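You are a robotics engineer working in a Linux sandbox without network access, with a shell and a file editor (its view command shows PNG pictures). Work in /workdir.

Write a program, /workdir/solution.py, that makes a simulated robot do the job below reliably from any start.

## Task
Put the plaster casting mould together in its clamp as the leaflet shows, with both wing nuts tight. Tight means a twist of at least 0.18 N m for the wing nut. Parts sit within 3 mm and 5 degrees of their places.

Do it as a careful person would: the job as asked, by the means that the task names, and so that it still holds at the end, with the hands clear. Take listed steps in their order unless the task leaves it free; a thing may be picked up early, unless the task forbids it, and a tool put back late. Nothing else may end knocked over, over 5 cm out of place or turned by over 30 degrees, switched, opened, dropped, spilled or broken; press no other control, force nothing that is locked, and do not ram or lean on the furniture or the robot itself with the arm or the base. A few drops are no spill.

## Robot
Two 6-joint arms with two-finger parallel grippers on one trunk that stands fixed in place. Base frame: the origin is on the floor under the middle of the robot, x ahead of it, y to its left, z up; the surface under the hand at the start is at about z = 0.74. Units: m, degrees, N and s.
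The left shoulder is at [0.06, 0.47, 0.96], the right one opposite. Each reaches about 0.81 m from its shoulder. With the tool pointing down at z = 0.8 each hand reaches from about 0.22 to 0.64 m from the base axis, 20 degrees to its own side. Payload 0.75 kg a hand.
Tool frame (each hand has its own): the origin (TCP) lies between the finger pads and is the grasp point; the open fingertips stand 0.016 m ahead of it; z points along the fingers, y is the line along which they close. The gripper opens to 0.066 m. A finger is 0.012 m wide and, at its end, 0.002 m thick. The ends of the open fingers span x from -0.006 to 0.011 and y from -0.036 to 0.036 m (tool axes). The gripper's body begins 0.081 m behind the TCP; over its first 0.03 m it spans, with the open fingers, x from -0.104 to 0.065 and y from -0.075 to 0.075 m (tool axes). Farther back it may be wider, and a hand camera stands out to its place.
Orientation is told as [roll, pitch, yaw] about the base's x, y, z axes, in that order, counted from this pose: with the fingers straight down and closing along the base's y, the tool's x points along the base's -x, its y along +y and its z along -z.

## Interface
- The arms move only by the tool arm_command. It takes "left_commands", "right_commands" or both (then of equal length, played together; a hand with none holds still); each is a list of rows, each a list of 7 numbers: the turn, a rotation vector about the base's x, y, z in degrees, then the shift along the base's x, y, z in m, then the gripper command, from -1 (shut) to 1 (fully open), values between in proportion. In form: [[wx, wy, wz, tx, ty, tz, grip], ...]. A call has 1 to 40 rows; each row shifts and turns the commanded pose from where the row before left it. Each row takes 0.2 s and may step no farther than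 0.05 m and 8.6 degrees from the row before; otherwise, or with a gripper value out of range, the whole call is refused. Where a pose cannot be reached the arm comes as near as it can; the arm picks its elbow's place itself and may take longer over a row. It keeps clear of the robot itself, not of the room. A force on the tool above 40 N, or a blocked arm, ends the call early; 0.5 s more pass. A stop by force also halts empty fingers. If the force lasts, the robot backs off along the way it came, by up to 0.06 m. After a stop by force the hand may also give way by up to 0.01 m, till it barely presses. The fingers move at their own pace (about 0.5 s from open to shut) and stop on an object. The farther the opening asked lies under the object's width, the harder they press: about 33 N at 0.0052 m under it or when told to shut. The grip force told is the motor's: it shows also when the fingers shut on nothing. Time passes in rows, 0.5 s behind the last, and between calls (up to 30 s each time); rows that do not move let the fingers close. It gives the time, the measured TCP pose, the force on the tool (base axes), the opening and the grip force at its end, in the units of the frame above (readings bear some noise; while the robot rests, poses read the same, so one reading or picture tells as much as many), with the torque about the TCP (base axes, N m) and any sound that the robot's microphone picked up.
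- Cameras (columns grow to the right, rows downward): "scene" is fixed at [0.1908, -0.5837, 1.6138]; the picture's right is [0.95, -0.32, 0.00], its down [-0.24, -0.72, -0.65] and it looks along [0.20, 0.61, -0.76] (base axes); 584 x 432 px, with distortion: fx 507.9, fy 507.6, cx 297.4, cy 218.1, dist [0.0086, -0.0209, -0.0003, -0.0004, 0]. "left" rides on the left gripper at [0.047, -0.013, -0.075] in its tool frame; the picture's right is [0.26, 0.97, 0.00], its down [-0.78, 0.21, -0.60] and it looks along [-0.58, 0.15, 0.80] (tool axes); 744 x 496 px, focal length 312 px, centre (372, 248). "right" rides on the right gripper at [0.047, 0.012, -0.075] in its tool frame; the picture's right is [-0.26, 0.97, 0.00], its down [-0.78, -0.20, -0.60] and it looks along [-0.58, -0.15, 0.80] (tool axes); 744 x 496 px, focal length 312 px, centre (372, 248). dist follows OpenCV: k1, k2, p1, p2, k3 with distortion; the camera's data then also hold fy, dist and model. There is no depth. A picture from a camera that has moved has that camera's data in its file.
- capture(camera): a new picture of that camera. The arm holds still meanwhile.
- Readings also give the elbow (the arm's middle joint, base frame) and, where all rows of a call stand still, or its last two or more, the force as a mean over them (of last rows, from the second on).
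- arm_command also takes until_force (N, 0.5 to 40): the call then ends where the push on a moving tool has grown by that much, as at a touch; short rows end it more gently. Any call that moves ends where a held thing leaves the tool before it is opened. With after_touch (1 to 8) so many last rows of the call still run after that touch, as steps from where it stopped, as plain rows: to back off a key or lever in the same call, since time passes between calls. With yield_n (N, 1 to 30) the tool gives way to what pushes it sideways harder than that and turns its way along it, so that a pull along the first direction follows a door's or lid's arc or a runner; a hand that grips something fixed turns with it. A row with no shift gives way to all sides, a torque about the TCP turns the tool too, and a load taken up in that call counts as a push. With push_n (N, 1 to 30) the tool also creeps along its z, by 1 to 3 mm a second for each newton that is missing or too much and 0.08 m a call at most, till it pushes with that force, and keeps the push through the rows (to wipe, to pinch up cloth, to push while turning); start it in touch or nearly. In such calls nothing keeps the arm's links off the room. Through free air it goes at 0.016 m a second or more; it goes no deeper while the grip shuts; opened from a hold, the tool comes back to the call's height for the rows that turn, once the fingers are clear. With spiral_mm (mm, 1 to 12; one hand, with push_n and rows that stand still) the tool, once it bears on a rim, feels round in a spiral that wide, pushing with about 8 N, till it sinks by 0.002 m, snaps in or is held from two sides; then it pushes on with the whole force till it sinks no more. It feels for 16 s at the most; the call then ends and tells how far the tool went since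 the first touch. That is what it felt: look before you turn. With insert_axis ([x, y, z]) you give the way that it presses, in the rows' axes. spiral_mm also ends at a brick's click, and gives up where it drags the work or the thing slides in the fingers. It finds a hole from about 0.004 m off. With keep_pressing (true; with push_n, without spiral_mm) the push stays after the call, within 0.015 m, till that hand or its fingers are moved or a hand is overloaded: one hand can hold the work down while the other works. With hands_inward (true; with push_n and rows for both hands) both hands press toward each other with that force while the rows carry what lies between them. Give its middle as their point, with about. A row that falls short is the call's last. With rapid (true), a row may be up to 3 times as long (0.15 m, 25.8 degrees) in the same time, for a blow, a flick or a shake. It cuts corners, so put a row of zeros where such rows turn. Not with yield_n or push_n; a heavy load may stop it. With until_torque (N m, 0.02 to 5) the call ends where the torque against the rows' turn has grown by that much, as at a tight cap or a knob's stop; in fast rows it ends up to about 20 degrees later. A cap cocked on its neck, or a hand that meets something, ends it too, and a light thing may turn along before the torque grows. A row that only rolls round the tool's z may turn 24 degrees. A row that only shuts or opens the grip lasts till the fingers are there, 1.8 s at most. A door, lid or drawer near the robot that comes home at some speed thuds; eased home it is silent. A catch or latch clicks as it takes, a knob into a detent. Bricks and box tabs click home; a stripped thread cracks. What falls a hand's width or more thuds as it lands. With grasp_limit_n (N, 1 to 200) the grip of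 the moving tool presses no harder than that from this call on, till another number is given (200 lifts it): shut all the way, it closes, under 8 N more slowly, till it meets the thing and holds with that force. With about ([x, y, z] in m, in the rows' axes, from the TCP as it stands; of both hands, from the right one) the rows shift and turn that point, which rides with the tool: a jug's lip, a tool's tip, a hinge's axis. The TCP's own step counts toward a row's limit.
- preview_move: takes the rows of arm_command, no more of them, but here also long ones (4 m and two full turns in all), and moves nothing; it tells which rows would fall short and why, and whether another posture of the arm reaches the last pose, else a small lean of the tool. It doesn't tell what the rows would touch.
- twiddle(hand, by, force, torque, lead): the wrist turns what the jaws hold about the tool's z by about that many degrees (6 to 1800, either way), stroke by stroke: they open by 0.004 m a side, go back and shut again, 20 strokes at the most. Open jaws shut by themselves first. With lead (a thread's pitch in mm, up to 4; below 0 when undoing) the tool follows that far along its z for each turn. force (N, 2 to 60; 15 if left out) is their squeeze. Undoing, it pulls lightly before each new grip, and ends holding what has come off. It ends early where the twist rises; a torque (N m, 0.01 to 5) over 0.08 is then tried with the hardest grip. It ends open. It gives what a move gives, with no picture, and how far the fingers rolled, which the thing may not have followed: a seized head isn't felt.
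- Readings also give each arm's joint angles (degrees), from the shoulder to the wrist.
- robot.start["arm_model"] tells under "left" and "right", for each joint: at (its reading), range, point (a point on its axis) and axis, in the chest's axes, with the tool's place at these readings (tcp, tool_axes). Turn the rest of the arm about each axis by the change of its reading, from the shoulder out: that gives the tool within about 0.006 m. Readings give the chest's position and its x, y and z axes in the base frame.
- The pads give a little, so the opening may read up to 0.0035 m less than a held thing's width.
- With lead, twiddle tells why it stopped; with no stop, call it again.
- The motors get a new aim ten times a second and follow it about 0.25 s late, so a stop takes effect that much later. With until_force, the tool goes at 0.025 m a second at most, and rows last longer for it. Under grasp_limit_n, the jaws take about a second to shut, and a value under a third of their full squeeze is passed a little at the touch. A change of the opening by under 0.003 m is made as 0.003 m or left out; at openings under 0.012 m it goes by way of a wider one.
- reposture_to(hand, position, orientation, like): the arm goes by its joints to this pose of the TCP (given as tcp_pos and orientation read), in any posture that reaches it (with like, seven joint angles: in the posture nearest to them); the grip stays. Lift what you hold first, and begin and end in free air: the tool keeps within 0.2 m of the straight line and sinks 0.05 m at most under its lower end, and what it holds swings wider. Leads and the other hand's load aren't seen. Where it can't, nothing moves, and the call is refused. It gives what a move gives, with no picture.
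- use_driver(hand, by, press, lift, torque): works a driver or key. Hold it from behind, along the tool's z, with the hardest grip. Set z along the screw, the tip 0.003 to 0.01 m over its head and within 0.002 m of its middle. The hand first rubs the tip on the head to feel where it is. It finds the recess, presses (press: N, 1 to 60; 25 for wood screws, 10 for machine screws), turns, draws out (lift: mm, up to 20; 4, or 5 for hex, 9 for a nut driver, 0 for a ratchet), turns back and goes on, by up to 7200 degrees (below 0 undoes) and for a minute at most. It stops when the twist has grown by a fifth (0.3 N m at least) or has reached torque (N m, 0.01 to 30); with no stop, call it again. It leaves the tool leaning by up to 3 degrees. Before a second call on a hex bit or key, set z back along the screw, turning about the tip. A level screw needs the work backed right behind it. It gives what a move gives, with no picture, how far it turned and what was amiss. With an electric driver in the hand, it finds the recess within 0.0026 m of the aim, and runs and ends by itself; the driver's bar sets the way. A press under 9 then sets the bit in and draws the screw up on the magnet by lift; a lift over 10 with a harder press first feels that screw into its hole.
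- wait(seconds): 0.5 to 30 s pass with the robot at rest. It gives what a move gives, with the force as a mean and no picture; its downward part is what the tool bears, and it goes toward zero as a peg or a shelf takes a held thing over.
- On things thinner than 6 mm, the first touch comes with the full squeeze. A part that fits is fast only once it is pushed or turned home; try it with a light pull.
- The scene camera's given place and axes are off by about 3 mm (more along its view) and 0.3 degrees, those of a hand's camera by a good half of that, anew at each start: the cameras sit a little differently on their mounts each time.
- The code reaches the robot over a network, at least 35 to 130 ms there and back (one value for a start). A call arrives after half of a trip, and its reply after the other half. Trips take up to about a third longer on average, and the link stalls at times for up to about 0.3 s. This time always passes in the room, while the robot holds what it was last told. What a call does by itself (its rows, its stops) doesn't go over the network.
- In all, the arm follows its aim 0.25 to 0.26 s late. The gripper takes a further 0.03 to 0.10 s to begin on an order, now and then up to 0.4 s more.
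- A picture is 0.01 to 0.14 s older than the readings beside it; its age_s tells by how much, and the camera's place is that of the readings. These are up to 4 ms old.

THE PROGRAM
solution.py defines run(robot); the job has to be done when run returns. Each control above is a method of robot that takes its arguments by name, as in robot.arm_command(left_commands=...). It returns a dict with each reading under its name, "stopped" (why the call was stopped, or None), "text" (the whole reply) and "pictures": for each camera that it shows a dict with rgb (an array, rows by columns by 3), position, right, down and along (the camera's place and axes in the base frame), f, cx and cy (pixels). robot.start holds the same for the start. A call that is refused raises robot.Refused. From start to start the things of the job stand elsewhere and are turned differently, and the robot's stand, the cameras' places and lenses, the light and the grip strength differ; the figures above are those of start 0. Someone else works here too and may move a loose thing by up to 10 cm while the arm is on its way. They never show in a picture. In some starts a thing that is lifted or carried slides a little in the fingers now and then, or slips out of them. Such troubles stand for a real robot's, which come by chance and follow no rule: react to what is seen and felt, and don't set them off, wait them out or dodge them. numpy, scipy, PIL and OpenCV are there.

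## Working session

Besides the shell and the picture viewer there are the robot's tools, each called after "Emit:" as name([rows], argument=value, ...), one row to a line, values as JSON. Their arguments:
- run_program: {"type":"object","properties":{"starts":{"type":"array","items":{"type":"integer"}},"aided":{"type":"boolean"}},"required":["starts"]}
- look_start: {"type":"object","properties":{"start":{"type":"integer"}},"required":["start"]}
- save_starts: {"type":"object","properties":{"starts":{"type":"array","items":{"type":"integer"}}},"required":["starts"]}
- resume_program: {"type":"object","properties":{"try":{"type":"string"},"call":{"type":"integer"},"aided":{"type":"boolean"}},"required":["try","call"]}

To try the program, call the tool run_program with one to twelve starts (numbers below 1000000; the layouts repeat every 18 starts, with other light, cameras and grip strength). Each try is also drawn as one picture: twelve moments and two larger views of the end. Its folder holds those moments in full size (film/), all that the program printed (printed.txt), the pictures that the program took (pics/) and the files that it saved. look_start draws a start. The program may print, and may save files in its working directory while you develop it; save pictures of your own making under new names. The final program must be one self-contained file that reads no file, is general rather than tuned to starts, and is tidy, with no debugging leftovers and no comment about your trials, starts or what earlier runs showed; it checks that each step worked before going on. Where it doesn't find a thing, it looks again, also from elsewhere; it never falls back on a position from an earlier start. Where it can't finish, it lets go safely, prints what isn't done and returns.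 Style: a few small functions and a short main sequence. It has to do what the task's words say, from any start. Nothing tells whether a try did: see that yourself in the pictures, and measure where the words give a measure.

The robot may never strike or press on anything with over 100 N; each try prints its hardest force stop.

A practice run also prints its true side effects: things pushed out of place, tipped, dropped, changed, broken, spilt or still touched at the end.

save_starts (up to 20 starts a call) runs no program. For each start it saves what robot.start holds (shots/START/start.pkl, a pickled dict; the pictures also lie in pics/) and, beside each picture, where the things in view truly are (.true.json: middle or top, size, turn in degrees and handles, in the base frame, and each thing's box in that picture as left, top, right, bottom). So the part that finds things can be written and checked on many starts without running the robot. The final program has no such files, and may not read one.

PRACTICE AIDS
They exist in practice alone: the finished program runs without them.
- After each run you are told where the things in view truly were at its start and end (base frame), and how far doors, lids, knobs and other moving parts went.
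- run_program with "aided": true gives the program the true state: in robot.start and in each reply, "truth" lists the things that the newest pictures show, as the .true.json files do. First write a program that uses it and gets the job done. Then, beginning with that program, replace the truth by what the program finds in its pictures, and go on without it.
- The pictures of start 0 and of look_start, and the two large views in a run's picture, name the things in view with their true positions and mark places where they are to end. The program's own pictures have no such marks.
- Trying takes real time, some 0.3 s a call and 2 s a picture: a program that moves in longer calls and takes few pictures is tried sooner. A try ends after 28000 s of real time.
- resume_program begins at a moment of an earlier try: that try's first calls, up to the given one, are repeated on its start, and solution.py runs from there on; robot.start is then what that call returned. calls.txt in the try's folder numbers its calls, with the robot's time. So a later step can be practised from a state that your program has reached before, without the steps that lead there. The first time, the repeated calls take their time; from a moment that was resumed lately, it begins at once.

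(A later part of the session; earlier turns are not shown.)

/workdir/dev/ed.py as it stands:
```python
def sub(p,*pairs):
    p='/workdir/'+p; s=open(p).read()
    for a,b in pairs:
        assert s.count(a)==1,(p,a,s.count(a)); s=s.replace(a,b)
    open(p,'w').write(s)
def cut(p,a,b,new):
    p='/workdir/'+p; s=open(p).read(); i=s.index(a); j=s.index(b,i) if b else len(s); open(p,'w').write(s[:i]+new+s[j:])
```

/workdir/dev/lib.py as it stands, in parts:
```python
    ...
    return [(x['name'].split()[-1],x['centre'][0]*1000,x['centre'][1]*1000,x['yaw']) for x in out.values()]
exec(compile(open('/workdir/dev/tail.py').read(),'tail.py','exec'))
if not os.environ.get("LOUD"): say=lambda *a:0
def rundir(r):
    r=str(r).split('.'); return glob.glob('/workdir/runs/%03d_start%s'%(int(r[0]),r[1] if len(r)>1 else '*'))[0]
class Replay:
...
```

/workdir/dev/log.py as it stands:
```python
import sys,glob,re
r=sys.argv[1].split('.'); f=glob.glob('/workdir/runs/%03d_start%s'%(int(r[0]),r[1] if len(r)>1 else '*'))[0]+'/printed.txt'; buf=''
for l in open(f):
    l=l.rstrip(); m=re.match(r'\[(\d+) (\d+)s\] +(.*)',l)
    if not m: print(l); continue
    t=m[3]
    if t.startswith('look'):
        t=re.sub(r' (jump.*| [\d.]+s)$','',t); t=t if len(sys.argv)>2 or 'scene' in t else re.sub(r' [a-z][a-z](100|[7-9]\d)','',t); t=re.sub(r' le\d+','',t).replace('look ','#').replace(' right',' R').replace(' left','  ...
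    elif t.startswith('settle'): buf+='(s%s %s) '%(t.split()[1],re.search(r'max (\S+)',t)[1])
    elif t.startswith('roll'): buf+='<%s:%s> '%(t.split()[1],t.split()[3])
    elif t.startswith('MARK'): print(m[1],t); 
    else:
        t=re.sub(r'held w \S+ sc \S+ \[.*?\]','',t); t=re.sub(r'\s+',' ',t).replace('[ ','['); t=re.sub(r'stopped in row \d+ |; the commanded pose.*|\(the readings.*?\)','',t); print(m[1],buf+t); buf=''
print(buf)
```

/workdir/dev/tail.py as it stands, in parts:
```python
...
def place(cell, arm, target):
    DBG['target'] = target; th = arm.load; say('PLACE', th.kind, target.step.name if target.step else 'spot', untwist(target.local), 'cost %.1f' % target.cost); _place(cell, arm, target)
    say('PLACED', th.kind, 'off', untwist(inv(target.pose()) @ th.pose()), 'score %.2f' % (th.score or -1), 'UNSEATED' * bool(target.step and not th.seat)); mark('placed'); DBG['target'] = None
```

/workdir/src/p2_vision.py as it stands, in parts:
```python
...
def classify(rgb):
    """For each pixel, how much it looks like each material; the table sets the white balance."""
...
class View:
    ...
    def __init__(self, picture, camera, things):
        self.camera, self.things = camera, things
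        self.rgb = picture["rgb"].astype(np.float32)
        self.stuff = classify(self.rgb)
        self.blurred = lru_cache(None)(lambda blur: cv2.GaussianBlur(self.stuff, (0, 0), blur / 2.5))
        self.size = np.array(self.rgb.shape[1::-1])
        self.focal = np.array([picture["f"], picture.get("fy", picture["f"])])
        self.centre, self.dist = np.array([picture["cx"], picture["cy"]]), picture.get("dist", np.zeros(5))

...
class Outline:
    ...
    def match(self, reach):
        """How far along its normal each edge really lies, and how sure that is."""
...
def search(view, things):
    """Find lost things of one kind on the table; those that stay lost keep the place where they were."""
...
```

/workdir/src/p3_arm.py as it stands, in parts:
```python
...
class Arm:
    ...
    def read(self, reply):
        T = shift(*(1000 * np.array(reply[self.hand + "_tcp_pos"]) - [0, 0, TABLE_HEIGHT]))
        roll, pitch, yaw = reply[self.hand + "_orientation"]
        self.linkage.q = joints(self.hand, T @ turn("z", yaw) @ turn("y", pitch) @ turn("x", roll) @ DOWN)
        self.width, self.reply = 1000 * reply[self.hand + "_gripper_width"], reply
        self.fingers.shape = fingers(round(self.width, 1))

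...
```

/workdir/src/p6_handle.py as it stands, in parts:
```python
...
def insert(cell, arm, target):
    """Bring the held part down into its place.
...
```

Emit:
run_program(starts=[19,25,21,22,24,28,29,32,33,34,30,26], aided=true)

```text
start 19: the program did not end by itself; ended at 80 s after 21 calls; force stops 0; side effects: none; picture: runs/024_start19/film.png
truly, at the start (base frame, m): mould foot middle [0.481, 0.252, 0.754], turned 154.0 degrees; mould side middle [0.579, -0.137, 0.775], turned -86.0 degrees; mould side middle [0.432, -0.034, 0.775], turned 154.0 degrees; mould side middle [0.567, -0.354, 0.775], turned 164.0 degrees; mould side middle [0.323, -0.118, 0.775], turned -125.0 degrees; pouring collar middle [0.476, 0.444, 0.751], turned 51.0 degrees; clamp bar middle [0.661, 0.426, 0.746], turned 56.0 degrees; wing nut middle [0.597, -0.271, 0.75], turned 16.0 degrees; wing nut middle [0.445, 0.037, 0.75], turned 45.0 degrees
truly, at the end (base frame, m): mould foot middle [0.481, 0.252, 0.754], turned 154.0 degrees; mould side middle [0.579, -0.137, 0.775], turned -86.0 degrees; mould side middle [0.432, -0.034, 0.775], turned 154.0 degrees; mould side middle [0.567, -0.354, 0.775], turned 164.0 degrees; mould side middle [0.323, -0.118, 0.775], turned -125.0 degrees; pouring collar middle [0.476, 0.444, 0.751], turned 51.0 degrees; clamp bar middle [0.661, 0.426, 0.746], turned 56.0 degrees; wing nut middle [0.597, -0.271, 0.75], turned 16.0 degrees; wing nut middle [0.445, 0.037, 0.75], turned 45.0 degrees
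[5 9s] look 1 scene cl91 le81 fo78 co98 ba? si96 si96 si92 si91 nu? nu?  18.0s
[7 31s] look 2 left cl93 le81 ba? si100 nu? nu? jump [-5.8 -1.3  2.3 -1.7  1.2  1.8] 1.8s
[9 36s] look 3 left cl94 le81 fo100 ba? si86 nu? nu? jump [ 0.3 -0.9  0.8 -0.3 -0.2 -0.1] 1.9s
[11 41s] look 4 left cl92 le81 ba? si96 si84 nu? nu? jump [ 0.8 -0.2 -0.1  0.1  0.1  0.2] 2.7s
[14 52s] look 5 right cl94 le81 fo99 ba? si100 nu? nu? jump [ 0.4 -2.8  0.9 -1.   0.8 -3.6] 2.3s
[16 56s] look 6 right cl90 le81 fo75 co76 ba88 si98 nu? nu? jump [ 0.4  0.9  0.4 -0.1  0.1 -0.2] 5.0s
[18 65s] look 7 right cl93 le81 ba60 si99 nu? nu? jump [ 0.8  0.3 -1.4  0.1  0.   0.2] 1.8s
[20 71s] look 8 scene cl93 le81 fo78 co99 ba89 si96 si96 si94 si90 nu? nu?  5.6s

start 25: the program did not end by itself; ended at 65 s after 18 calls; force stops 0; side effects: none; picture: runs/024_start25/film.png
truly, at the start (base frame, m): mould foot middle [0.38, 0.238, 0.754], turned -66.0 degrees; mould side middle [0.527, -0.052, 0.775], turned -26.0 degrees; mould side middle [0.435, -0.245, 0.775], turned -134.0 degrees; mould side middle [0.541, -0.302, 0.775], turned -113.0 degrees; mould side middle [0.523, -0.153, 0.775], turned 109.0 degrees; pouring collar middle [0.527, 0.418, 0.751], turned -25.0 degrees; clamp bar middle [0.726, 0.434, 0.746], turned 58.0 degrees; wing nut middle [0.314, -0.046, 0.75], turned -65.0 degrees; wing nut middle [0.465, 0.099, 0.75], turned 22.0 degrees
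truly, at the end (base frame, m): mould foot middle [0.38, 0.238, 0.754], turned -66.0 degrees; mould side middle [0.527, -0.052, 0.775], turned -26.0 degrees; mould side middle [0.435, -0.245, 0.775], turned -134.0 degrees; mould side middle [0.541, -0.302, 0.775], turned -113.0 degrees; mould side middle [0.523, -0.153, 0.775], turned 109.0 degrees; pouring collar middle [0.527, 0.418, 0.751], turned -25.0 degrees; clamp bar middle [0.726, 0.434, 0.746], turned 58.0 degrees; wing nut middle [0.314, -0.046, 0.75], turned -65.0 degrees; wing nut middle [0.465, 0.099, 0.75], turned 22.0 degrees; leaflet middle [0.828, 0.029, 0.873], turned -101.0 degrees
[5 7s] look 1 scene cl80 le80 fo100 co100 ba94 si100 si98 si91 si94 nu? nu?  21.1s
[7 32s] look 2 left cl96 le80 ba96 si96 si95 nu? nu? jump [-3.8  0.5 -0.6 -1.5 -0.8  2.6] 2.8s
[9 37s] look 3 left cl88 le80 fo96 co100 nu? nu? jump [ 0.2  1.1  2.2  0.2 -0.3 -0.2] 2.5s
[11 43s] look 4 left cl94 le80 si95 si92 si83 si94 nu? nu? jump [ 0.2 -0.7 -1.5  0.2  0.2  0.2] 1.8s
[14 52s] look 5 right cl92 le80 fo97 ba93 si95 nu? nu? jump [-3.3 -0.2 -1.2  0.7 -1.  -1.1] 2.6s
[16 57s] look 6 right cl94 le80 co90 ba87 nu64 nu? jump [ 1.3  0.9 -0.6 -0.2 -0.  -0.1] 4.0s

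start 21: the simulator could not run this start; take another

start 22: the simulator could not run this start; take another

start 24: the simulator could not run this start; take another

start 28: the program ran to its end; ended at 1571 s after 754 calls; force stops 1, the hardest at 40 N; side effects: none; picture: runs/024_start28/film.png
truly, at the start (base frame, m): mould foot middle [0.395, 0.313, 0.754], turned 6.0 degrees; mould side middle [0.518, -0.118, 0.775], turned 153.0 degrees; mould side middle [0.319, -0.031, 0.775], turned -29.0 degrees; mould side middle [0.625, 0.01, 0.775], turned 161.0 degrees; mould side middle [0.547, -0.284, 0.775], turned 32.0 degrees; pouring collar middle [0.409, 0.492, 0.751], turned 150.0 degrees; clamp bar middle [0.619, 0.442, 0.746], turned 97.0 degrees; wing nut middle [0.473, -0.221, 0.75], turned 94.0 degrees; wing nut middle [0.59, 0.094, 0.75], turned 59.0 degrees
truly, at the end (base frame, m): mould foot middle [0.486, 0.1, 0.772], turned 0.0 degrees; mould side middle [0.486, 0.069, 0.807], turned 0.0 degrees; mould side middle [0.486, 0.13, 0.807], turned -180.0 degrees; mould side middle [0.456, 0.099, 0.807], turned -90.0 degrees; pouring collar middle [0.486, 0.1, 0.847], turned 0.0 degrees; clamp bar middle [0.485, 0.101, 0.864], turned 90.0 degrees; wing nut middle [0.485, 0.015, 0.88], turned 57.0 degrees; wing nut middle [0.485, 0.185, 0.88], turned 30.0 degrees
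 [-0.2 -0.7 -0.4 -0.2  0.3 -0.7]
[713 1507s] roll 78 T 0.27 w 22.2 lag [-0.2 -0.7 -0.4 -0.1  0.3 -0.8]
[714 1508s] roll 88 T 0.35 w 22.5 lag [-0.1 -0.7 -0.4 -0.2  0.3 -0.8]
[715 1509s] roll 98 T 0.31 w 22.5 lag [-0.  -0.7 -0.5 -0.3  0.3 -0.9]
[716 1510s] roll 108 T 0.36 w 23.0 lag [-0.  -0.8 -0.3 -0.2  0.1 -1.1]
[717 1511s] roll 118 T 0.38 w 23.0 lag [ 0.  -0.8 -0.3 -0.2  0.1 -1.1]
[718 1512s] roll 128 T 0.45 w 23.2 lag [ 0.2 -0.8 -0.3 -0.3  0.2 -1.1]
[719 1513s] roll 138 T 0.44 w 23.8 lag [ 0.2 -0.8 -0.3 -0.3  0.4 -0.8]
[720 1514s] roll 147 T 0.59 w 23.5 lag [ 0.2 -0.7 -0.3 -0.3  0.5 -1.7]
[722 1516s] look 217 left cl93 le81 fo38 co100 ba59 nu73 nu72 jump [ 0.4  1.1 -0.2  0.  -0.  -0.1] 1.9s
[722 1516s] REL met -16 gap 0.76 yaw 139 [(124, 90.0, 0), (140, 61.0, 0), (140, 49.0, 0)]
[724 1525s] look 218 left le81 co100 ba83 nu87 jump [-0.4 -1.3  0.5  0.2  0.1 -0.1] 0.6s
[724 1525s] SPANNER right wing nut left tilt 13 gap 0.24
[732 1536s]   settle 7 calls miss [-1.4  0.5 -3.1] max 1.8 q [ 47.  54.  35.  -0.  79. 106.]
[734 1538s] roll -78 T 0.09 w 21.5 lag [-0.3 -1.7 -0.5  0.2  0.  -0.6]
[735 1540s] roll -68 T 0.08 w 22.0 lag [-0.1 -1.8 -0.2  0.1  0.3 -0.6]
[736 1541s] roll -58 T 0.32 w 23.5 lag [ 0.1 -1.8 -0.3  0.1  0.7 -0.9]
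[737 1542s] roll -49 T 0.74 w 26.2 lag [ 0.3 -1.7 -0.5 -0.1  1.  -1.7]
[739 1544s] look 219 left cl83 le81 fo39 co85 ba53 nu83 jump [ 0.2  0.6 -0.3  0.   0.1  0.1] 2.2s
[739 1544s] REL met -72 gap 0.16 yaw 147 [(124, 90.0, 0), (140, 57.0, 0), (140, 49.0, 0)]
[741 1550s] look 220 left cl98 le81 fo56 co97 ba80 nu83 jump [-0.4  1.2  0.3  0.1  0.  -0.2] 0.9s
[741 1550s] SPANNER left wing nut left tilt 4 gap 0.72
[744 1556s]   settle 2 calls miss [-0.7  0.5 -0.3] max 0.9 q [34. 33. 73. -1. 71. 82.]
[746 1558s] roll -53 T 0.07 w 22.2 lag [-0.1 -0.9  0.1  0.  -0.1 -0.7]
[747 1559s] roll -43 T 0.08 w 22.2 lag [-0.1 -0.9 -0.   0.   0.  -0.6]
[748 1560s] roll -33 T 0.32 w 22.7 lag [-0.1 -0.9 -0.1  0.1  0.8 -0.9]
[749 1562s] STOPPED stopped in row 1 (left hand): the held thing left the tool; the commanded pose is now the measured one
[749 1562s] roll -25 T 0.29 w 23.5 lag [0. 0. 0. 0. 0. 0.]
[750 1563s] roll -14 T 0.73 w 23.5 lag [ 0.1 -0.   0.  -0.5  0.  -1.3]
[753 1566s] look 221 left cl83 le81 fo58 co71 ba63 nu86 jump [-0.7  0.  -0.   0.1  0.1 -0.1] 0.9s
[753 1566s] REL met -47 gap 0.45 yaw 120 [(124, 90.0, 0), (140, 57.0, 0), (140, 30.0, 0)]
The mould is together and both wing nuts are tight.
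[754 1571s] MARK end
[754 1571s] real 4499 cpu 459

start 29: the program ran to its end; ended at 1278 s after 616 calls; force stops 0; side effects: none; picture: runs/024_start29/film.png
truly, at the start (base frame, m): mould foot middle [0.326, 0.183, 0.754], turned -106.0 degrees; mould side middle [0.631, 0.004, 0.775], turned -96.0 degrees; mould side middle [0.583, -0.142, 0.775], turned -143.0 degrees; mould side middle [0.445, -0.204, 0.775], turned -74.0 degrees; mould side middle [0.594, -0.379, 0.775], turned 8.0 degrees; pouring collar middle [0.439, 0.437, 0.751], turned -12.0 degrees; clamp bar middle [0.608, 0.222, 0.746], turned -82.0 degrees; wing nut middle [0.467, -0.328, 0.75], turned 1.0 degrees; wing nut middle [0.38, -0.196, 0.75], turned 70.0 degrees
truly, at the end (base frame, m): mould foot middle [0.486, 0.001, 0.772], turned 180.0 degrees; mould side middle [0.486, 0.032, 0.807], turned 180.0 degrees; mould side middle [0.456, 0.001, 0.807], turned -90.0 degrees; mould side middle [0.486, -0.029, 0.807], turned 0.0 degrees; pouring collar middle [0.486, 0.001, 0.847], turned 180.0 degrees; clamp bar middle [0.485, 0.001, 0.864], turned -90.0 degrees; wing nut middle [0.485, 0.085, 0.88], turned 148.0 degrees; wing nut middle [0.485, -0.085, 0.88], turned 34.0 degrees
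125 [(124, -90.0, 0), (140, -145.0, 0), (140, 34.0, 0)]
[578 1214s]   settle 4 calls miss [-0.1  0.3 -1.3] max 0.5 q [41. 47. 49.  2. 81. 75.]
[580 1216s] roll -47 T 0.09 w 22.2 lag [-0.2 -2.  -0.5  0.1  0.1 -0.6]
[581 1218s] roll -37 T 0.03 w 22.2 lag [-0.2 -2.  -0.5 -0.   0.1 -0.4]
[582 1218s] roll -27 T 0.11 w 23.1 lag [-0.2 -2.1 -0.  -0.1  0.2 -0.6]
[583 1220s] roll -17 T 0.25 w 23.1 lag [-0.2 -2.  -0.1 -0.1  0.4 -0.5]
[584 1221s] roll -8 T 0.39 w 23.1 lag [-0.2 -2.  -0.  -0.3  0.3 -1. ]
[585 1222s] roll 2 T 0.40 w 23.1 lag [-0.3 -1.8 -0.3 -0.2  0.6 -1.1]
[586 1223s] roll 12 T 0.43 w 23.1 lag [-0.3 -1.9 -0.2 -0.4  0.5 -1.1]
[587 1224s] roll 22 T 0.50 w 23.3 lag [-0.3 -1.9 -0.2 -0.5  0.4 -1.1]
[588 1225s] roll 33 T 0.41 w 23.3 lag [-0.3 -1.8 -0.3 -0.6  0.4 -0.9]
[589 1226s] roll 42 T 0.59 w 23.5 lag [-0.3 -1.8 -0.3 -0.6  0.4 -1.2]
[591 1228s] look 163 left cl93 le81 fo96 co100 ba79 nu88 nu77 jump [-0.9  0.6  0.1 -0.   0.2  0. ] 0.9s
[591 1228s] REL met -42 gap -0.05 yaw 59 [(124, -90.0, 0), (140, 149.0, 0), (140, 34.0, 0)]
[594 1239s] look 164 right cl86 le81 fo78 co99 ba98 nu83 jump [-0.7  0.8  0.6 -0.   0.3  0.1] 1.0s
[594 1239s] SPANNER right wing nut right tilt 4 gap -0.36
[596 1242s]   settle 1 calls miss [ 0.6 -0.2  1.7] max 0.9 q [42. 49. 45.  0. 84.  5.]
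[598 1245s] roll 37 T 0.07 w 22.0 lag [-0.1 -2.  -0.6 -0.1  0.4  0.3]
[599 1246s] roll 48 T 0.09 w 22.2 lag [-0.1 -2.1 -0.3  0.1 -0.1 -0.2]
[600 1248s] roll 57 T 0.74 w 24.9 lag [-0.1 -2.  -0.5  0.2  0.2  1.1]
[602 1249s] look 165 right cl70 le81 co100 ba73 nu87 jump [ 0.4  0.3 -1.3  0.  -0.1 -0.1] 0.7s
[602 1249s] REL met 43 gap -0.28 yaw 123 [(124, -90.0, 0), (140, 149.0, 0), (140, 34.0, 0)]
[605 1260s] look 166 left cl94 le81 fo55 co98 ba95 nu78 jump [-0.4  0.6  0.1 -0.  -0.1 -0.1] 0.9s
[605 1260s] SPANNER left wing nut left tilt 4 gap 0.28
[608 1264s]   settle 2 calls miss [ 0.5 -0.1  0.6] max 0.6 q [41. 47. 48.  2. 82. 10.]
[610 1267s] roll 18 T 0.07 w 22.4 lag [-0.1 -1.6 -1.2 -0.1  0.3 -0.4]
[611 1268s] roll 28 T 0.07 w 22.4 lag [-0.1 -1.6 -1.2 -0.1  0.3 -0.5]
[612 1269s] roll 38 T 0.23 w 22.7 lag [-0.2 -1.5 -1.2 -0.3  0.2 -0.5]
[613 1271s] roll 47 T 0.97 w 26.4 lag [-0.2 -1.6 -1.1 -0.3  0.1 -1.8]
[615 1272s] look 167 left cl98 le81 fo95 co98 ba80 nu80 nu79 jump [-0.7  0.3 -0.4 -0.   0.1  0.1] 1.0s
[615 1272s] REL met 24 gap -0.10 yaw 56 [(124, -90.0, 0), (140, 148.0, 0), (140, 34.0, 0)]
The mould is together and both wing nuts are tight.
[616 1278s] MARK end
[616 1278s] real 4175 cpu 401

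start 32: the simulator could not run this start; take another

start 33: the program ran to its end; ended at 1415 s after 696 calls; force stops 0; side effects: none; picture: runs/024_start33/film.png
truly, at the start (base frame, m): mould foot middle [0.329, 0.135, 0.754], turned -117.0 degrees; mould side middle [0.383, -0.308, 0.775], turned -115.0 degrees; mould side middle [0.492, -0.407, 0.775], turned -9.0 degrees; mould side middle [0.643, 0.017, 0.775], turned -74.0 degrees; mould side middle [0.487, -0.266, 0.775], turned 84.0 degrees; pouring collar middle [0.619, 0.528, 0.751], turned 133.0 degrees; clamp bar middle [0.612, 0.296, 0.746], turned -95.0 degrees; wing nut middle [0.516, -0.153, 0.75], turned 37.0 degrees; wing nut middle [0.309, -0.185, 0.75], turned 40.0 degrees
truly, at the end (base frame, m): mould foot middle [0.536, 0.05, 0.772], turned -180.0 degrees; mould side middle [0.506, 0.049, 0.807], turned -90.0 degrees; mould side middle [0.566, 0.05, 0.807], turned 90.0 degrees; mould side middle [0.536, 0.08, 0.807], turned -180.0 degrees; mould side middle [0.536, 0.019, 0.807], turned 0.0 degrees; pouring collar middle [0.536, 0.048, 0.847], turned -180.0 degrees; clamp bar middle [0.535, 0.051, 0.864], turned -90.0 degrees; wing nut middle [0.535, -0.035, 0.88], turned -75.0 degrees; wing nut middle [0.535, 0.135, 0.88], turned 50.0 degrees
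54 1340s] SPANNER left wing nut left tilt 4 gap 1.25
[658 1348s]   settle 3 calls miss [ 0.5  0.6 -2.8] max 1.2 q [ 35.  50.  42.   1.  84. 131.]
[660 1351s] roll -104 T 0.13 w 22.1 lag [-0.1 -0.7 -0.6 -0.1 -0.4 -0.8]
[661 1352s] roll -94 T 0.07 w 22.1 lag [-0.  -0.7 -0.7 -0.2 -0.1 -0.6]
[662 1353s] roll -84 T 0.09 w 22.3 lag [-0.  -0.7 -0.7 -0.   0.2 -0.8]
[663 1354s] roll -74 T 0.25 w 22.1 lag [ 0.1 -0.7 -0.9 -0.1  0.3 -0.7]
[664 1356s] roll -64 T 0.07 w 22.3 lag [ 0.2 -0.6 -0.8  0.1  0.1 -0.4]
[665 1357s] roll -54 T 0.26 w 21.8 lag [ 0.1 -0.6 -0.7 -0.1  0.1 -0.9]
[666 1358s] roll -45 T 0.50 w 23.1 lag [ 0.1 -0.6 -0.8 -0.   0.2 -1.4]
[667 1359s] roll -35 T 0.61 w 23.5 lag [ 0.1 -0.7 -0.6 -0.2  0.  -1.8]
[669 1361s] look 184 left cl64 le80 co80 ba64 nu81 jump [-0.9 -0.2 -1.6 -0.   0.2 -0.1] 0.8s
[669 1361s] REL met -98 gap 0.57 yaw 145 [(124, -90.0, 0), (140, -56.0, 0), (140, 54.0, 0)]
[672 1372s] look 185 right cl79 le80 fo52 co96 ba97 nu86 jump [0.7 1.2 1.3 0.1 0.1 0.3] 0.8s
[672 1372s] SPANNER right wing nut right tilt 19 gap -0.13
[674 1376s]   settle 1 calls miss [-0.1 -0.2 -1.2] max 0.5 q [ 42.  52.  40.   1.  69. -85.]
[676 1378s] roll -53 T 0.14 w 22.5 lag [ 0.4 -1.5 -0.5 -0.3 -0.3  1. ]
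[677 1380s] roll -43 T 0.15 w 22.7 lag [ 0.4 -1.4 -0.6 -0.3  0.3  0.9]
[678 1381s] roll -33 T 0.38 w 23.7 lag [ 0.3 -1.4 -0.3 -0.1  0.4  1.1]
[679 1382s] roll -23 T 0.49 w 23.7 lag [ 0.3 -1.2 -0.5  0.   0.6  1.4]
[680 1383s] roll -14 T 0.58 w 23.7 lag [ 0.3 -1.  -0.7  0.   0.8  1.5]
[682 1385s] look 186 right cl78 le80 fo45 co80 ba88 nu85 jump [-0.2  1.   0.5  0.   0.  -0. ] 0.9s
[682 1385s] REL met -47 gap -0.21 yaw 15 [(124, -90.0, 0), (140, -75.0, 0), (140, 54.0, 0)]
[685 1396s] look 187 left cl74 le80 fo82 co97 ba94 nu78 jump [ 0.7  0.9  0.6 -0.1 -0.2 -0.1] 0.8s
[685 1396s] SPANNER left wing nut left tilt 4 gap 0.91
[688 1402s]   settle 2 calls miss [0.7 0.  1. ] max 0.8 q [35. 49. 44.  2. 83. 88.]
[690 1404s] roll -60 T 0.10 w 21.6 lag [ 0.1 -1.9 -0.7  0.  -0.1 -0.9]
[691 1405s] roll -50 T 0.06 w 21.6 lag [ 0.1 -1.8 -1.1  0.   0.5 -0.7]
[692 1406s] roll -40 T 0.24 w 22.5 lag [ 0.1 -1.8 -1.   0.1  1.  -0.8]
[693 1407s] roll -31 T 0.70 w 24.8 lag [ 0.2 -1.7 -1.1  0.   1.2 -1.8]
[695 1409s] look 188 left cl68 le80 co87 ba60 nu86 jump [-0.1  0.3 -0.6  0.1  0.1 -0. ] 0.8s
[695 1409s] REL met -54 gap 0.51 yaw 140 [(124, -90.0, 0), (140, -75.0, 0), (140, 50.0, 0)]
The mould is together and both wing nuts are tight.
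[696 1415s] MARK end
[696 1415s] real 4336 cpu 413

start 34: the simulator could not run this start; take another

start 30: the program did not end by itself; ended at 151 s after 38 calls; force stops 0; side effects: mould foot is still touched; mould foot does not stay where it was left; picture: runs/024_start30/film.png
truly, at the start (base frame, m): mould foot middle [0.393, 0.135, 0.754], turned -93.0 degrees; mould side middle [0.402, -0.267, 0.775], turned -141.0 degrees; mould side middle [0.329, -0.181, 0.775], turned 179.0 degrees; mould side middle [0.509, -0.277, 0.775], turned -68.0 degrees; mould side middle [0.72, -0.341, 0.775], turned -98.0 degrees; pouring collar middle [0.35, 0.292, 0.751], turned 39.0 degrees; clamp bar middle [0.613, 0.225, 0.746], turned -77.0 degrees; wing nut middle [0.444, -0.403, 0.75], turned 63.0 degrees; wing nut middle [0.42, 0.024, 0.75], turned -5.0 degrees
truly, at the end (base frame, m): mould foot middle [0.531, -0.046, 0.799], turned -179.0 degrees; mould side middle [0.402, -0.267, 0.775], turned -141.0 degrees; mould side middle [0.329, -0.181, 0.775], turned 179.0 degrees; mould side middle [0.509, -0.277, 0.775], turned -68.0 degrees; mould side middle [0.72, -0.341, 0.775], turned -98.0 degrees; pouring collar middle [0.35, 0.292, 0.751], turned 39.0 degrees; clamp bar middle [0.613, 0.225, 0.746], turned -77.0 degrees; wing nut middle [0.444, -0.403, 0.75], turned 63.0 degrees; wing nut middle [0.42, 0.024, 0.75], turned -5.0 degrees; leaflet middle [0.809, 0.007, 0.873], turned -84.0 degrees
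[5 7s] look 1 scene cl83 le79 fo98 co89 ba92 si100 si98 si96 si90 nu77 nu?  19.9s
[7 31s] look 2 left cl95 le79 ba98 si98 si100 si99 nu76 nu? jump [ 4.1 -0.4 -5.8  1.4  1.9 -0.7] 2.4s
[9 36s] look 3 left cl94 le79 fo100 si96 nu90 nu? jump [ 0.6 -0.1  0.1  0.  -0.1 -0.2] 2.5s
[11 43s] look 4 left cl91 le79 si98 si98 si97 nu53 nu? jump [ 0.2 -0.5  0.   0.1 -0.1 -0.1] 3.4s
[14 54s] look 5 right cl90 le79 fo99 co87 ba92 si100 nu?1 nu? jump [-7.7  0.6 -0.7  2.7  2.9 -2.9] 12.8s
[16 69s] look 6 right cl93 le79 fo100 co89 ba91 nu? nu? jump [-0.9  0.8  1.1 -0.3  0.2 -0. ] 1.6s
[18 74s] look 7 right cl94 le79 ba94 si99 si100 nu? nu? jump [1.8 0.4 0.4 0.3 0.  0.2] 104.8s
[20 78s] look 8 scene cl87 le79 fo99 co89 ba91 si100 si98 si96 si91 nu78 nu?  3.6s
[22 87s] look 9 left cl92 le79 fo100 ba97 si97 si96 nu56 nu? jump [ 1.1 -0.1  0.2 -0.2 -0.1 -0.1] 2.5s
[25 103s] look 10 right cl91 le79 ba93 si100 si99 si100 si100 nu90 nu89 jump [-0.3 -0.4  0.8 -0.1  0.1  0.1] 4.1s
[25 103s] MARK surveyed
[25 103s] PLAN foot at [387.  137.4  14.5] right t-35 s0 l0 w42 cost 2.5 seat margin 5 0.6s
[27 122s] look 11 right le79 fo95 co79 ba97 jump [ 0.8  2.3  0.9 -0.2 -0.2 -0.1] 0.5s
[28 125s]   settle 1 calls miss [0.7 1.9 2. ] max 2.1 q [ 57.  60.  51.  25.  38. -41.]
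[29 125s] look 12 right le79 fo97 co86 jump [ 0.4  1.4  1.6 -0.1  0.1  0.2] 0.5s
[31 128s]   settle 2 calls miss [-0.3  0.9  0.8] max 1.1 q [ 57.  66.  42.  24.  41. -39.]
[34 132s] look 13 right le79 fo88 co91 jump [ 0.9  1.7  1.3  0.1 -0.  -0. ] 0.5s
[34 132s]   held w 41.1 sc 0.8755548000335693 [19.2 -0.3 29.5  0.7 34.8 -0.1] err [-7.1  3.5 -0.1]
[34 132s] PICK foot right t-35 s0 l0 w42 w 41.1 in hand [ 3.1  0.2  0.3  0.7 -0.2 -0.3] score 0.88
[34 132s] PLACE foot foot [ 0.  0. 18.  0.  0.  0.] cost 0.0

start 26: the program did not end by itself; ended at 170 s after 44 calls; force stops 0; side effects: none; picture: runs/024_start26/film.png
truly, at the start (base frame, m): mould foot middle [0.36, -0.131, 0.754], turned 132.0 degrees; mould side middle [0.608, -0.47, 0.775], turned -87.0 degrees; mould side middle [0.486, -0.381, 0.775], turned -140.0 degrees; mould side middle [0.679, -0.237, 0.775], turned 89.0 degrees; mould side middle [0.317, -0.313, 0.775], turned 153.0 degrees; pouring collar middle [0.445, 0.29, 0.751], turned -69.0 degrees; clamp bar middle [0.664, 0.297, 0.746], turned -163.0 degrees; wing nut middle [0.372, -0.409, 0.75], turned 32.0 degrees; wing nut middle [0.492, -0.271, 0.75], turned -156.0 degrees
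truly, at the end (base frame, m): mould foot middle [0.535, -0.05, 0.772], turned 90.0 degrees; mould side middle [0.608, -0.47, 0.775], turned -87.0 degrees; mould side middle [0.486, -0.381, 0.775], turned -140.0 degrees; mould side middle [0.679, -0.237, 0.775], turned 89.0 degrees; mould side middle [0.317, -0.313, 0.775], turned 153.0 degrees; pouring collar middle [0.445, 0.29, 0.751], turned -69.0 degrees; clamp bar middle [0.664, 0.297, 0.746], turned -163.0 degrees; wing nut middle [0.372, -0.409, 0.75], turned 32.0 degrees; wing nut middle [0.492, -0.271, 0.75], turned -156.0 degrees; leaflet middle [0.847, -0.034, 0.873], turned -93.0 degrees
1.6 -1.8  0.3 -0.3  0.3 -0.1] 113.7s
[14 68s] look 5 right cl96 le82 co94 ba80 si98 jump [-0.6  0.3 -1.1  0.1  1.6 -0.4] 0.8s
[16 73s] look 6 right cl94 le82 fo100 co94 ba76 jump [-1.3 -0.   0.8 -0.1  0.1 -0.1] 0.5s
[18 78s] look 7 right cl95 le82 fo100 ba77 si91 si100 nu94 jump [-0.1 -0.  -0.2 -0.1  0.1  0.1] 0.8s
[18 78s] MARK surveyed
[18 78s] PLAN foot at [ 360.  -129.7   14.5] right t-15 s0 l0 w42 cost 1.1 seat margin 5 0.5s
[20 95s] look 8 right cl84 le82 fo97 co99 ba93 jump [-0.1 -2.1 -0.2  0.   0.2 -0.5] 0.7s
[22 101s]   settle 2 calls miss [-0.1  0.3  0.9] max 0.5 q [ 44.  28. 106.  17.  36. -55.]
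[23 101s] look 9 right cl84 le82 fo97 co98 ba85 jump [-1.   0.6  0.8  0.   0.1 -0.1] 0.7s
[24 105s]   settle 1 calls miss [ 0.3 -0.  -1.3] max 0.6 q [ 44.  31. 105.  18.  34. -56.]
[27 109s] look 10 right cl83 le82 fo88 co96 ba76 jump [-0.3  0.6 -0.2  0.1  0.1  0.2] 0.6s
[27 109s]   held w 41.2 sc 0.8815075159072876 [ 9.6  0.1 32.2  5.9 14.3 44.6] err [0.  0.4 1. ]
[27 109s] PICK foot right t-15 s0 l0 w42 w 41.2 in hand [ 0.6  0.1  0.6 -0.   0.1 -0.2] score 0.88
[27 109s] PLACE foot foot [ 0.  0. 18.  0.  0.  0.] cost 0.0
[30 119s] look 11 right cl74 le82 fo81 jump [-1.5 -1.3  2.   0.2 -0.   0.2] 0.4s
[31 119s] look 12 left cl63 le82 fo35 ba95 nu72 jump [-1.1 -2.7  1.7 -0.2  0.2 -0.1] 0.9s
[31 119s]   held w 41.2 sc 0.3220538794994354 [ 9.6  0.1 32.2  5.9 14.3 44.6] off [ 0.2 -2.1 22. ] rot [-0.3 -0.1 -1. ] err [0.7 0.4 0.5]
[33 127s]   settle 2 calls miss [0.5 0.2 1.8] max 0.9 q [41. 60. 41.  0. 64. -3.]
[34 127s] look 13 right cl79 le82 fo80 jump [-0.3  0.2  0.1 -0.1  0.   0. ] 0.5s
[35 127s] look 14 left cl64 le82 fo50 ba94 nu64 jump [-1.4 -0.2  0.2 -0.  -0.1 -0.1] 0.8s
[35 127s]   held w 41.2 sc 0.47133055329322815 [ 9.6  0.1 32.2  5.9 14.3 44.6] off [ 0.1 -0.1 13.3] rot [-0.1  0.1  0. ] err [ 0.7 -0.1 -0.2]
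[37 132s]   settle 2 calls miss [0.4 0.7 2.3] max 1.2 q [41. 60. 42.  0. 63. -3.]
[39 133s] look 15 right cl81 le82 fo75 jump [-0.4 -1.   0.7  0.1  0.  -0.1] 0.5s
[40 133s] look 16 left cl64 le82 fo90 ba94 nu69 jump [-0.8 -0.4 -0.  -0.1 -0.  -0. ] 9.8s
[40 133s]   held w 41.2 sc 0.8995025753974915 [ 9.6  0.1 32.2  5.9 14.3 44.6] off [-0.3 -0.6  0.9] rot [-0.2  0.2 -0. ] err [0.3 0.2 0.4]
[43 168s] look 17 right cl82 le82 fo85 jump [-0.5 -0.5  0.4 -0.2  0.1  0.1] 0.6s
[44 168s] look 18 left cl68 le82 fo91 ba96 nu67 jump [-0.8 -1.5 -0.3  0.1 -0.1 -0. ] 0.8s
[44 168s] PLACED foot off [-0.2 -0.3 -0.   0.  -0.  -0. ] score 0.91 
[44 168s] MARK placed
```

```bash
free -m; cat /sys/fs/cgroup/memory.max /sys/fs/cgroup/memory.peak 2>/dev/null; cat /sys/fs/cgroup/memory.events 2>/dev/null; df -h /workdir /tmp | cat; du -sh /workdir/runs; nproc; ps aux | head -20
```

```text
               total        used        free      shared  buff/cache   available
Mem:            3984         344        2880          13         985        3639
Swap:              0           0           0
Filesystem      Size  Used Avail Use% Mounted on
/dev/vda        252G  4.3G   77G   6% /
/dev/vda        252G  4.3G   77G   6% /
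2.8G	/workdir/runs
2
USER       PID %CPU %MEM    VSZ   RSS TTY      STAT START   TIME COMMAND
root         1  0.5  0.3  66148 13804 ?        S<Ll Dec28   1:58 /process_api --firecracker-init --addr 0.0.0.0:2024 --max-ws-buffer-size 32768 --block-local-connections --log-vsock-port 5002 --control-vsock-port 5001 --listen-vsock-port 2024 --tcp-readiness-only --auth-required
root         2  0.0  0.0      0     0 ?        S    Dec28   0:00 [kthreadd]
root         3  0.0  0.0      0     0 ?        S    Dec28   0:00 [pool_workqueue_release]
root         4  0.0  0.0      0     0 ?        I<   Dec28   0:00 [kworker/R-rcu_gp]
root         5  0.0  0.0      0     0 ?        I<   Dec28   0:00 [kworker/R-sync_wq]
root         6  0.0  0.0      0     0 ?        I<   Dec28   0:00 [kworker/R-kvfree_rcu_reclaim]
root         7  0.0  0.0      0     0 ?        I<   Dec28   0:00 [kworker/R-slub_flushwq]
root         8  0.0  0.0      0     0 ?        I<   Dec28   0:00 [kworker/R-netns]
root        10  0.0  0.0      0     0 ?        I<   Dec28   0:00 [kworker/0:0H-kblockd]
root        13  0.0  0.0      0     0 ?        I<   Dec28   0:00 [kworker/R-mm_percpu_wq]
root        14  0.0  0.0      0     0 ?        S    Dec28   0:00 [ksoftirqd/0]
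root        15  0.0  0.0      0     0 ?        I    Dec28   0:05 [rcu_preempt]
root        16  0.0  0.0      0     0 ?        S    Dec28   0:00 [rcu_exp_par_gp_kthread_worker/0]
root        17  0.0  0.0      0     0 ?        S    Dec28   0:00 [rcu_exp_gp_kthread_worker]
root        18  0.0  0.0      0     0 ?        S    Dec28   0:00 [migration/0]
root        19  0.0  0.0      0     0 ?        I<   Dec28   0:00 [kworker/R-vmap_drain]
root        20  0.0  0.0      0     0 ?        I<   Dec28   0:00 [kworker/R-vmap_drain_helpers]
root        21  0.0  0.0      0     0 ?        S    Dec28   0:00 [cpuhp/0]
root        22  0.0  0.0      0     0 ?        S    Dec28   0:00 [cpuhp/1]
```

```bash
dmesg 2>/dev/null | grep -c -i "killed process"; cd /workdir/dev; cat > /tmp/e.py <<'E'
import sys; sys.path.insert(0,'/workdir/dev')
from ed import *
sub('src/p2_vision.py',('''        self.stuff = classify(self.rgb)
        self.blurred = lru_cache(None)(lambda blur: cv2.GaussianBlur(self.stuff, (0, 0), blur / 2.5))
''','''        self.stuff = stuff = classify(self.rgb)
        self.blurred = cache_of(lambda blur: cv2.GaussianBlur(stuff, (0, 0), blur / 2.5))
'''.replace('cache_of','lru_cache(5)')))
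E
python /tmp/e.py; python t12.py
cat > ev.py <<'E'
import sys,glob,re
# compact events per run: ev.py RUN[.START]
r=sys.argv[1].split('.')
for d in sorted(glob.glob('/workdir/runs/%03d_start%s'%(int(r[0]),r[1] if len(r)>1 else '*'))):
    try: L=open(d+'/printed.txt').read().split('\n')
    except OSError: continue
    out=[]; hs=[]; rel=0; last=''
    for l in L:
        m=re.match(r'\[(\d+) (\d+)s\] +(.*)',l)
        if not m:
            if l.strip(): out.append('\n  !! '+l.strip()[:150]+'\n ')
            continue
        t=re.sub(r'\s+',' ',m[3]).replace('[ ','[').replace(' ]',']')
        if t.startswith('look'): last=t.split()[1]
        elif t.startswith('PICK'): p=t.split(); hs=[]; out.append('| %s#%s %s %s %s'%(m[1],last,p[1],p[2][0],'/'.join(x for x in p[3:7] if x not in('s0','l0'))))
        elif t.startswith('held'):
            o=re.search(r'off \[(.*?)\]',t)
            if o: hs.append('%.0f'%float(o[1].split()[2]))
        elif t.startswith('PLACED'): out.append('(%s)%s'%(','.join(hs[2:]),' UNSEATED'*('UNSEATED' in t))); hs=[]
        elif t.startswith('PLACE'): out.append('*' if 'spot' in t else ''); hs=[]
        elif t.startswith('STOPPED') and 'left the tool' not in t: out.append('[%s STOP %s]'%(m[1],re.sub(r'STOPPED stopped in row \d+ |; the comm.*|the |\(.*?\)','',t)[:60]))
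        elif t.startswith('TEXT'): out.append('[%s %s]'%(m[1],t[5:70]))
        elif t.startswith('SPANNER'): p=t.split(); out.append('| %s %s-nut %s t%s g%s:'%(m[1],p[1][0],p[4][0],p[6],p[8]))
        elif t.startswith('REL'): out.append(t.split()[4][:-1])
        elif t.startswith('MARK surv'): out.append('survey %s'%m[1])
        elif t.startswith('real'): out.append(t)
    print('==',d.split('/')[-1],' '.join(x for x in out if x))
E
python ev.py 24.28; python ev.py 24.29; python ev.py 24.33
```

```text
0
(82, 82)
1 (119, 156) 16.2
2 (108, 192) 1.9
3 (119, 192) 1.8
4 (119, 192) 2.2
5 (108, 193) 2.4
6 (108, 193) 1.2
7 (108, 193) 1.3
8 (108, 193) 3.0
9 (119, 193) 1.9
10 (108, 193) 3.4
11 (108, 193) 0.4
12 (108, 193) 0.4
13 (119, 193) 0.4
foot (153, 193)
side (156, 193)
collar (157, 193)
bar (159, 193)
nut (165, 193)
== 024_start28 survey 22 [24 STOP : force on tool passed its limit at 40 N ] 
  !! Trying again, since the arm was stopped on its way.
  | 33#12 side l t-45/w15 * () | 51#18 nut l t-20/l-10/w38 * () | 69#24 foot l t0/w42 (4,4,10,14,4,3,3,6,16,3,0) | 140#55 side l t-15/w15 (0) | 168#66 side l t0/w15 (2,1) | 198#79 side r t-10/w15 * () | 220#85 side l t-15/w15 (12,11,10,14,9,2,1) | 264#108 side r t10/w15 * () | 285#114 side l t-5/w15 (6,2,1) | 316#129 collar l t5/w24 (4,0) 
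  !! Trying again, since the bar is not where it was.
  | 356#146 bar l t-5/w50 (28,23,0) | 391#161 nut l t5/w38 (5,-0) | 419#174 nut r t-25/w38 [437 STOP : it sank and bears again, or is held from two sides] (10,7,-0) | 447 l-nut l t4 g8.14: 7.5 6.8 6.1 5.4 4.8 4.3 3.8 3.3 2.7 2.2 1.5 | 525 r-nut l t13 g8.22: 7.4 6.8 6.0 6.0 5.5 4.9 4.4 3.9 3.4 2.9 2.2 1.5 | 619 r-nut l t13 g1.54: 0.4 -0.3 -0.3 | 698 l-nut l t4 g1.32: 0.7 | 724 r-nut l t13 g0.24: 0.1 | 741 l-nut l t4 g0.72: 0.4 
  !! The mould is together and both wing nuts are tight.
  real 4499 cpu 459
== 024_start29 survey 18 | 28#10 side l t55/s20/l-10/w15 * () | 47#16 foot l t-15/w42 (4,-1) | 81#29 side r t30/w15 (6,0) | 111#42 side l t-10/w15 (2,0) | 140#55 side r t-15/w15 (3,0) | 169#68 side r t-15/w15 (3,1) | 199#81 collar l t-15/w24 (1) | 226#92 bar l t-25/w50 [244 STOP : it sank and bears again, or is held from two sides] (27,26,-0) | 262#107 nut r t-40/w38 [279 STOP : it sank and bears again, or is held from two sides] (9,7,-0) | 298#122 nut r t-10/w38 (2,-0) | 319 l-nut l t4 g8.05: 7.6 7.1 6.5 5.8 5.1 4.4 4.0 3.5 3.0 2.4 1.7 1.2 | 407 r-nut r t4 g7.61: 7.2 6.5 5.7 5.0 4.4 3.9 3.5 2.9 2.1 1.1 | 481 r-nut r t4 g1.21: 0.5 -0.0 -0.3 | 552 l-nut l t4 g1.35: 0.4 -0.0 | 594 r-nut r t4 g-0.36: -0.2 | 605 l-nut l t4 g0.28: -0.1 
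  !! The mould is together and both wing nuts are tight.
  real 4175 cpu 401
== 024_start33 survey 18 | 28#10 side l t45/s10/l-5/w15 * () | 48#16 foot l t-15/w42 (4,1,0) | 84#31 side r t5/w15 * () | 105#37 side l t-35/l5/w15 (0) | 132#48 side l t-15/w15 (0) | 159#59 side r t40/w15 * () | 180#65 side l t-35/w15 (6,1,1) | 212#80 side r t5/w15 * () | 230#86 side l t-15/w15 (5,2,2) | 267#101 collar l t-15/w24 (2,1) | 298#114 bar l t-30/w50 [315 STOP : it sank and bears again, or is held from two sides] (26,26,-1) | 332#129 nut l t-40/w38 (3,1) | 361#142 nut r t-25/w38 (6,1,0) | 386 l-nut l t4 g7.80: 7.0 6.5 6.0 5.5 5.1 4.6 4.1 3.6 3.0 2.7 1.8 0.4 | 468 r-nut r t19 g7.76: 7.1 6.3 5.5 4.7 4.1 3.4 2.8 2.2 1.5 | 536 r-nut r t19 g1.95: 1.2 0.2 -0.4 -0.8 | 654 l-nut l t4 g1.25: 0.5 | 672 r-nut r t19 g-0.13: -0.2 | 685 l-nut l t4 g0.91: 0.5 
  !! The mould is together and both wing nuts are tight.
  real 4336 cpu 413
```

```bash
cd /workdir/dev; python log.py 24.28 | cut -c1-260 | sed -n '1,36p'; python log.py 24.28 | cut -c1-200 | awk '$1>=220 && $1<=260'; grep -A3 -m1 "^\[24 " ../runs/024_start28/printed.txt | cut -c1-400
```

```text
22 MARK surveyed
24 #1 scene cl93 fo99 co93 ba? si98 si98 si90 si? nu? nu? #2 L si? nu? nu? #3 L si? nu? nu? #4 L nu? #5 R nu? #6 R nu? #7 R nu? #8 scene cl93 fo99 co92 ba91 si98 si98 si90 si100 nu56 nu? #9 R STOPPED (left hand): the force on the tool passed its limit at 40 N 
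Trying again, since the arm was stopped on its way.
33 #10 L (s1 1.7) #11 L (s1 1.0) #12 L si20  err [6.8 0.1 -0.5]
33 PICK side left t-45 s0 l0 w15 w 18.0 in hand [0.4 0.4 0.2 -0.1 0.3 -0.4] score 0.17
33 PLACE side spot [509.9 350. 0. -0. -0. -90. ] cost 2.9
35 #13 L  off [3.4 3. 24.7] rot [0.8 0.4 -9.5] err [4.6 -1.5 -0.3]
37 (s1 1.7) #14 L cl67  off [0.1 1.3 6.6] rot [-0.2 -0. -0.2] err [5.1 -0.6 -0.4]
42 (s1 1.2) #15 L PLACED side off [1.9 -1.9 -0. 0. -0. -0.1] score 1.00
42 MARK placed
51 #16 L (s1 1.9) #17 L (s2 0.7) #18 L  err [5.9 -0.3 1. ]
51 PICK nut left t-20 s0 l-10 w38 w 38.2 in hand [1.2 0.5 -0.3 -0.3 -0.2 0.5] score 0.79
51 PLACE nut spot [320. 50. 0. 0. 0. 90.] cost 2.7
53 #19 L cl50 si?33 nu54  off [1.8 -2.4 23. ] rot [-0.1 -1.1 0.4] err [5.6 -1.3 0.1]
55 (s1 1.4) #20 L si55 nu?37  off [0.9 0.4 8.2] rot [-0.4 -0.2 0. ] err [5.9 -1.5 0.3]
61 (s2 1.9) #21 L cl67 si66 nu?50 PLACED nut off [-2.9 -1.2 0. 0. 0. 0.3] score 0.85
61 MARK placed
61 PLAN foot at [401. 313. 14.5] left t0 s0 l0 w42 cost 0.3 seat margin 5 0.2s
69 #22 L nu? (s1 1.3) #23 L nu? (s1 0.4) #24 L nu?  err [4.8 1.1 -0. ]
69 PICK foot left t0 s0 l0 w42 w 41.5 in hand [0.9 0.1 -0.1 0.2 -0.2 0. ] score 0.88
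69 PLACE foot foot [0. 0. 18. 0. 0. 0.] cost 0.0
73 #25 L nu? #26 R cl62 fo64 nu?  off [-3.6 -0.4 16.9] rot [0.4 0.3 -0.6] err [5.5 -1.2 0.4]
76 (s1 2.3) #27 L nu? #28 R cl67 fo63 nu?  off [0.2 2. 14.9] rot [0.2 -0. -0. ] err [4.3 -0.9 0.4]
84 (s5 0.6) #29 L nu? #30 R cl65 fo63 nu?  off [1.3 -1.3 4. ] rot [-0.1 0.1 0.1] err [5.4 -1.3 0.5]
87 #31 L nu? #32 R nu?  off [1.1 -1.4 3.8] rot [-0.4 -0.3 0.1] err [5.1 -1.3 0.3]
90 #33 L nu? #34 R cl60 fo52 nu?  off [-2. 1.6 9.9] rot [0.4 0.4 0. ] err [5.2 -1.6 -0.6]
93 (s1 2.4) #35 L nu? #36 R cl60 fo54 nu?  off [-1.4 0.7 14.2] rot [0.3 0.2 0. ] err [4.8 -1.5 -0.3]
103 (s7 1.1) #37 L nu? #38 R nu?  off [1.2 -0.7 3.6] rot [-0.2 -0.2 0.3] err [5.2 -0.8 0.1]
106 #39 L nu? #40 R nu?  off [0.7 -0.3 3.1] rot [-0.2 -0.2 0.3] err [4.8 -1.4 -0.4]
109 #41 L nu? #42 R nu?  off [0.7 -0.3 2.9] rot [-0.3 -0.4 0.3] err [4.7 -1.5 0.4]
112 #43 L nu? #44 R cl55 fo50 nu?  off [-1.5 1.7 6.2] rot [0.3 0.7 0.3] err [4.8 -1.6 0.7]
115 (s1 2.0) #45 L nu? #46 R cl61 fo53 nu?  off [1.8 0.2 15.7] rot [-0. -0.4 -0.2] err [4.9 -1. 0.2]
124 (s6 1.2) #47 L nu? #48 R cl61 nu?  off [-0.2 0.2 3.2] rot [-0.1 0.2 -0.1] err [5.1 -1.1 -0.3]
127 #49 L nu? #50 R nu?  off [0.4 -0.5 0.3] rot [-0.1 0.1 0. ] err [4.7 -1.7 -0.2]
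131 #51 L nu? #52 R nu? PLACED foot off [-0. -0.6 -0. -0. -0. 0.1] score 0.96
131 MARK placed
220 #83 L (s1 1.4) #84 L (s4 1.6) #85 L  err [4.4 -2.4 0.4]
220 PICK side left t-15 s0 l0 w15 w 16.0 in hand [0.9 -0.4 -0.2 0.4 -0.3 0.1] score 0.72
220 PLACE side right side [0. 0. 14. 0. 0. 180.] cost 0.0
224 #86 L si51 #87 R si49  off [1.8 -13.4 29.6] rot [-1.7 -1.1 -0.6] err [4.9 -2.1 6.6]
227 (s1 1.3) #88 L fo51 si44 #89 R si46  off [1.1 -5.4 16. ] rot [-0.2 -0.4 -0. ] err [5.5 -2.4 7. ]
231 (s1 1.3) #90 L fo59 si51 #91 R si47  off [0.5 -6.4 11.9] rot [-2.3 -0.5 0. ] err [3.9 -2.2 5.8]
234 #92 L fo58 si55 #93 R si52  off [1.7 -3.8 11.2] rot [-2.5 -1.4 -0. ] err [4.6 -2.3 6.2]
237 #94 L fo12 si54 #95 R si62  off [-0.6 0.9 10. ] rot [-1.2 -0.9 0.2] err [5.1 -1.5 5. ]
241 (s2 2.2) #96 L cl67 fo25 si47 #97 R si53  off [2.3 -3.7 13.8] rot [0.7 -0.7 0.2] err [6. -1.2 3.8]
245 (s1 1.3) #98 L cl66 fo22 si52 #99 R si57  off [-1.7 -6.1 8.8] rot [-1.9 -0.3 -0.8] err [4.2 -2.2 2.8]
248 #100 L fo27 si58 #101 R  off [-0.8 1.2 2.3] rot [-0.8 0.4 -0.2] err [4.5 -2.3 2.3]
251 #102 L cl59 fo25 si58 #103 R  off [1.5 1. 0.9] rot [0.2 -1. -0.3] err [6.1 -2.3 0.9]
255 #104 L fo24 si57 #105 R PLACED side off [0.4 -0.3 0. 0. 0. -0.6] score 0.86
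255 MARK placed
255 PLAN side at [548.7 -282.2 35. ] right t10 s0 l0 w15 cost 3.5 SPOT margin 5 1.1s
[24 156s] STOPPED stopped in row 22 (left hand): the force on the tool passed its limit at 40 N (the readings are from after the stop); the commanded pose is now the measured one
Trying again, since the arm was stopped on its way.
[27 162s] look 10 left le81 si92 nu87 jump [-0.9 -1.4  0.2  0.1 -0.  -0.1] 0.4s
[28 165s]   settle 1 calls miss [1.2 1.1 2. ] max 1.7 q [ 44.  60.  47. -32.  36.  44.]
```

View /workdir/runs/024_start28/film.png

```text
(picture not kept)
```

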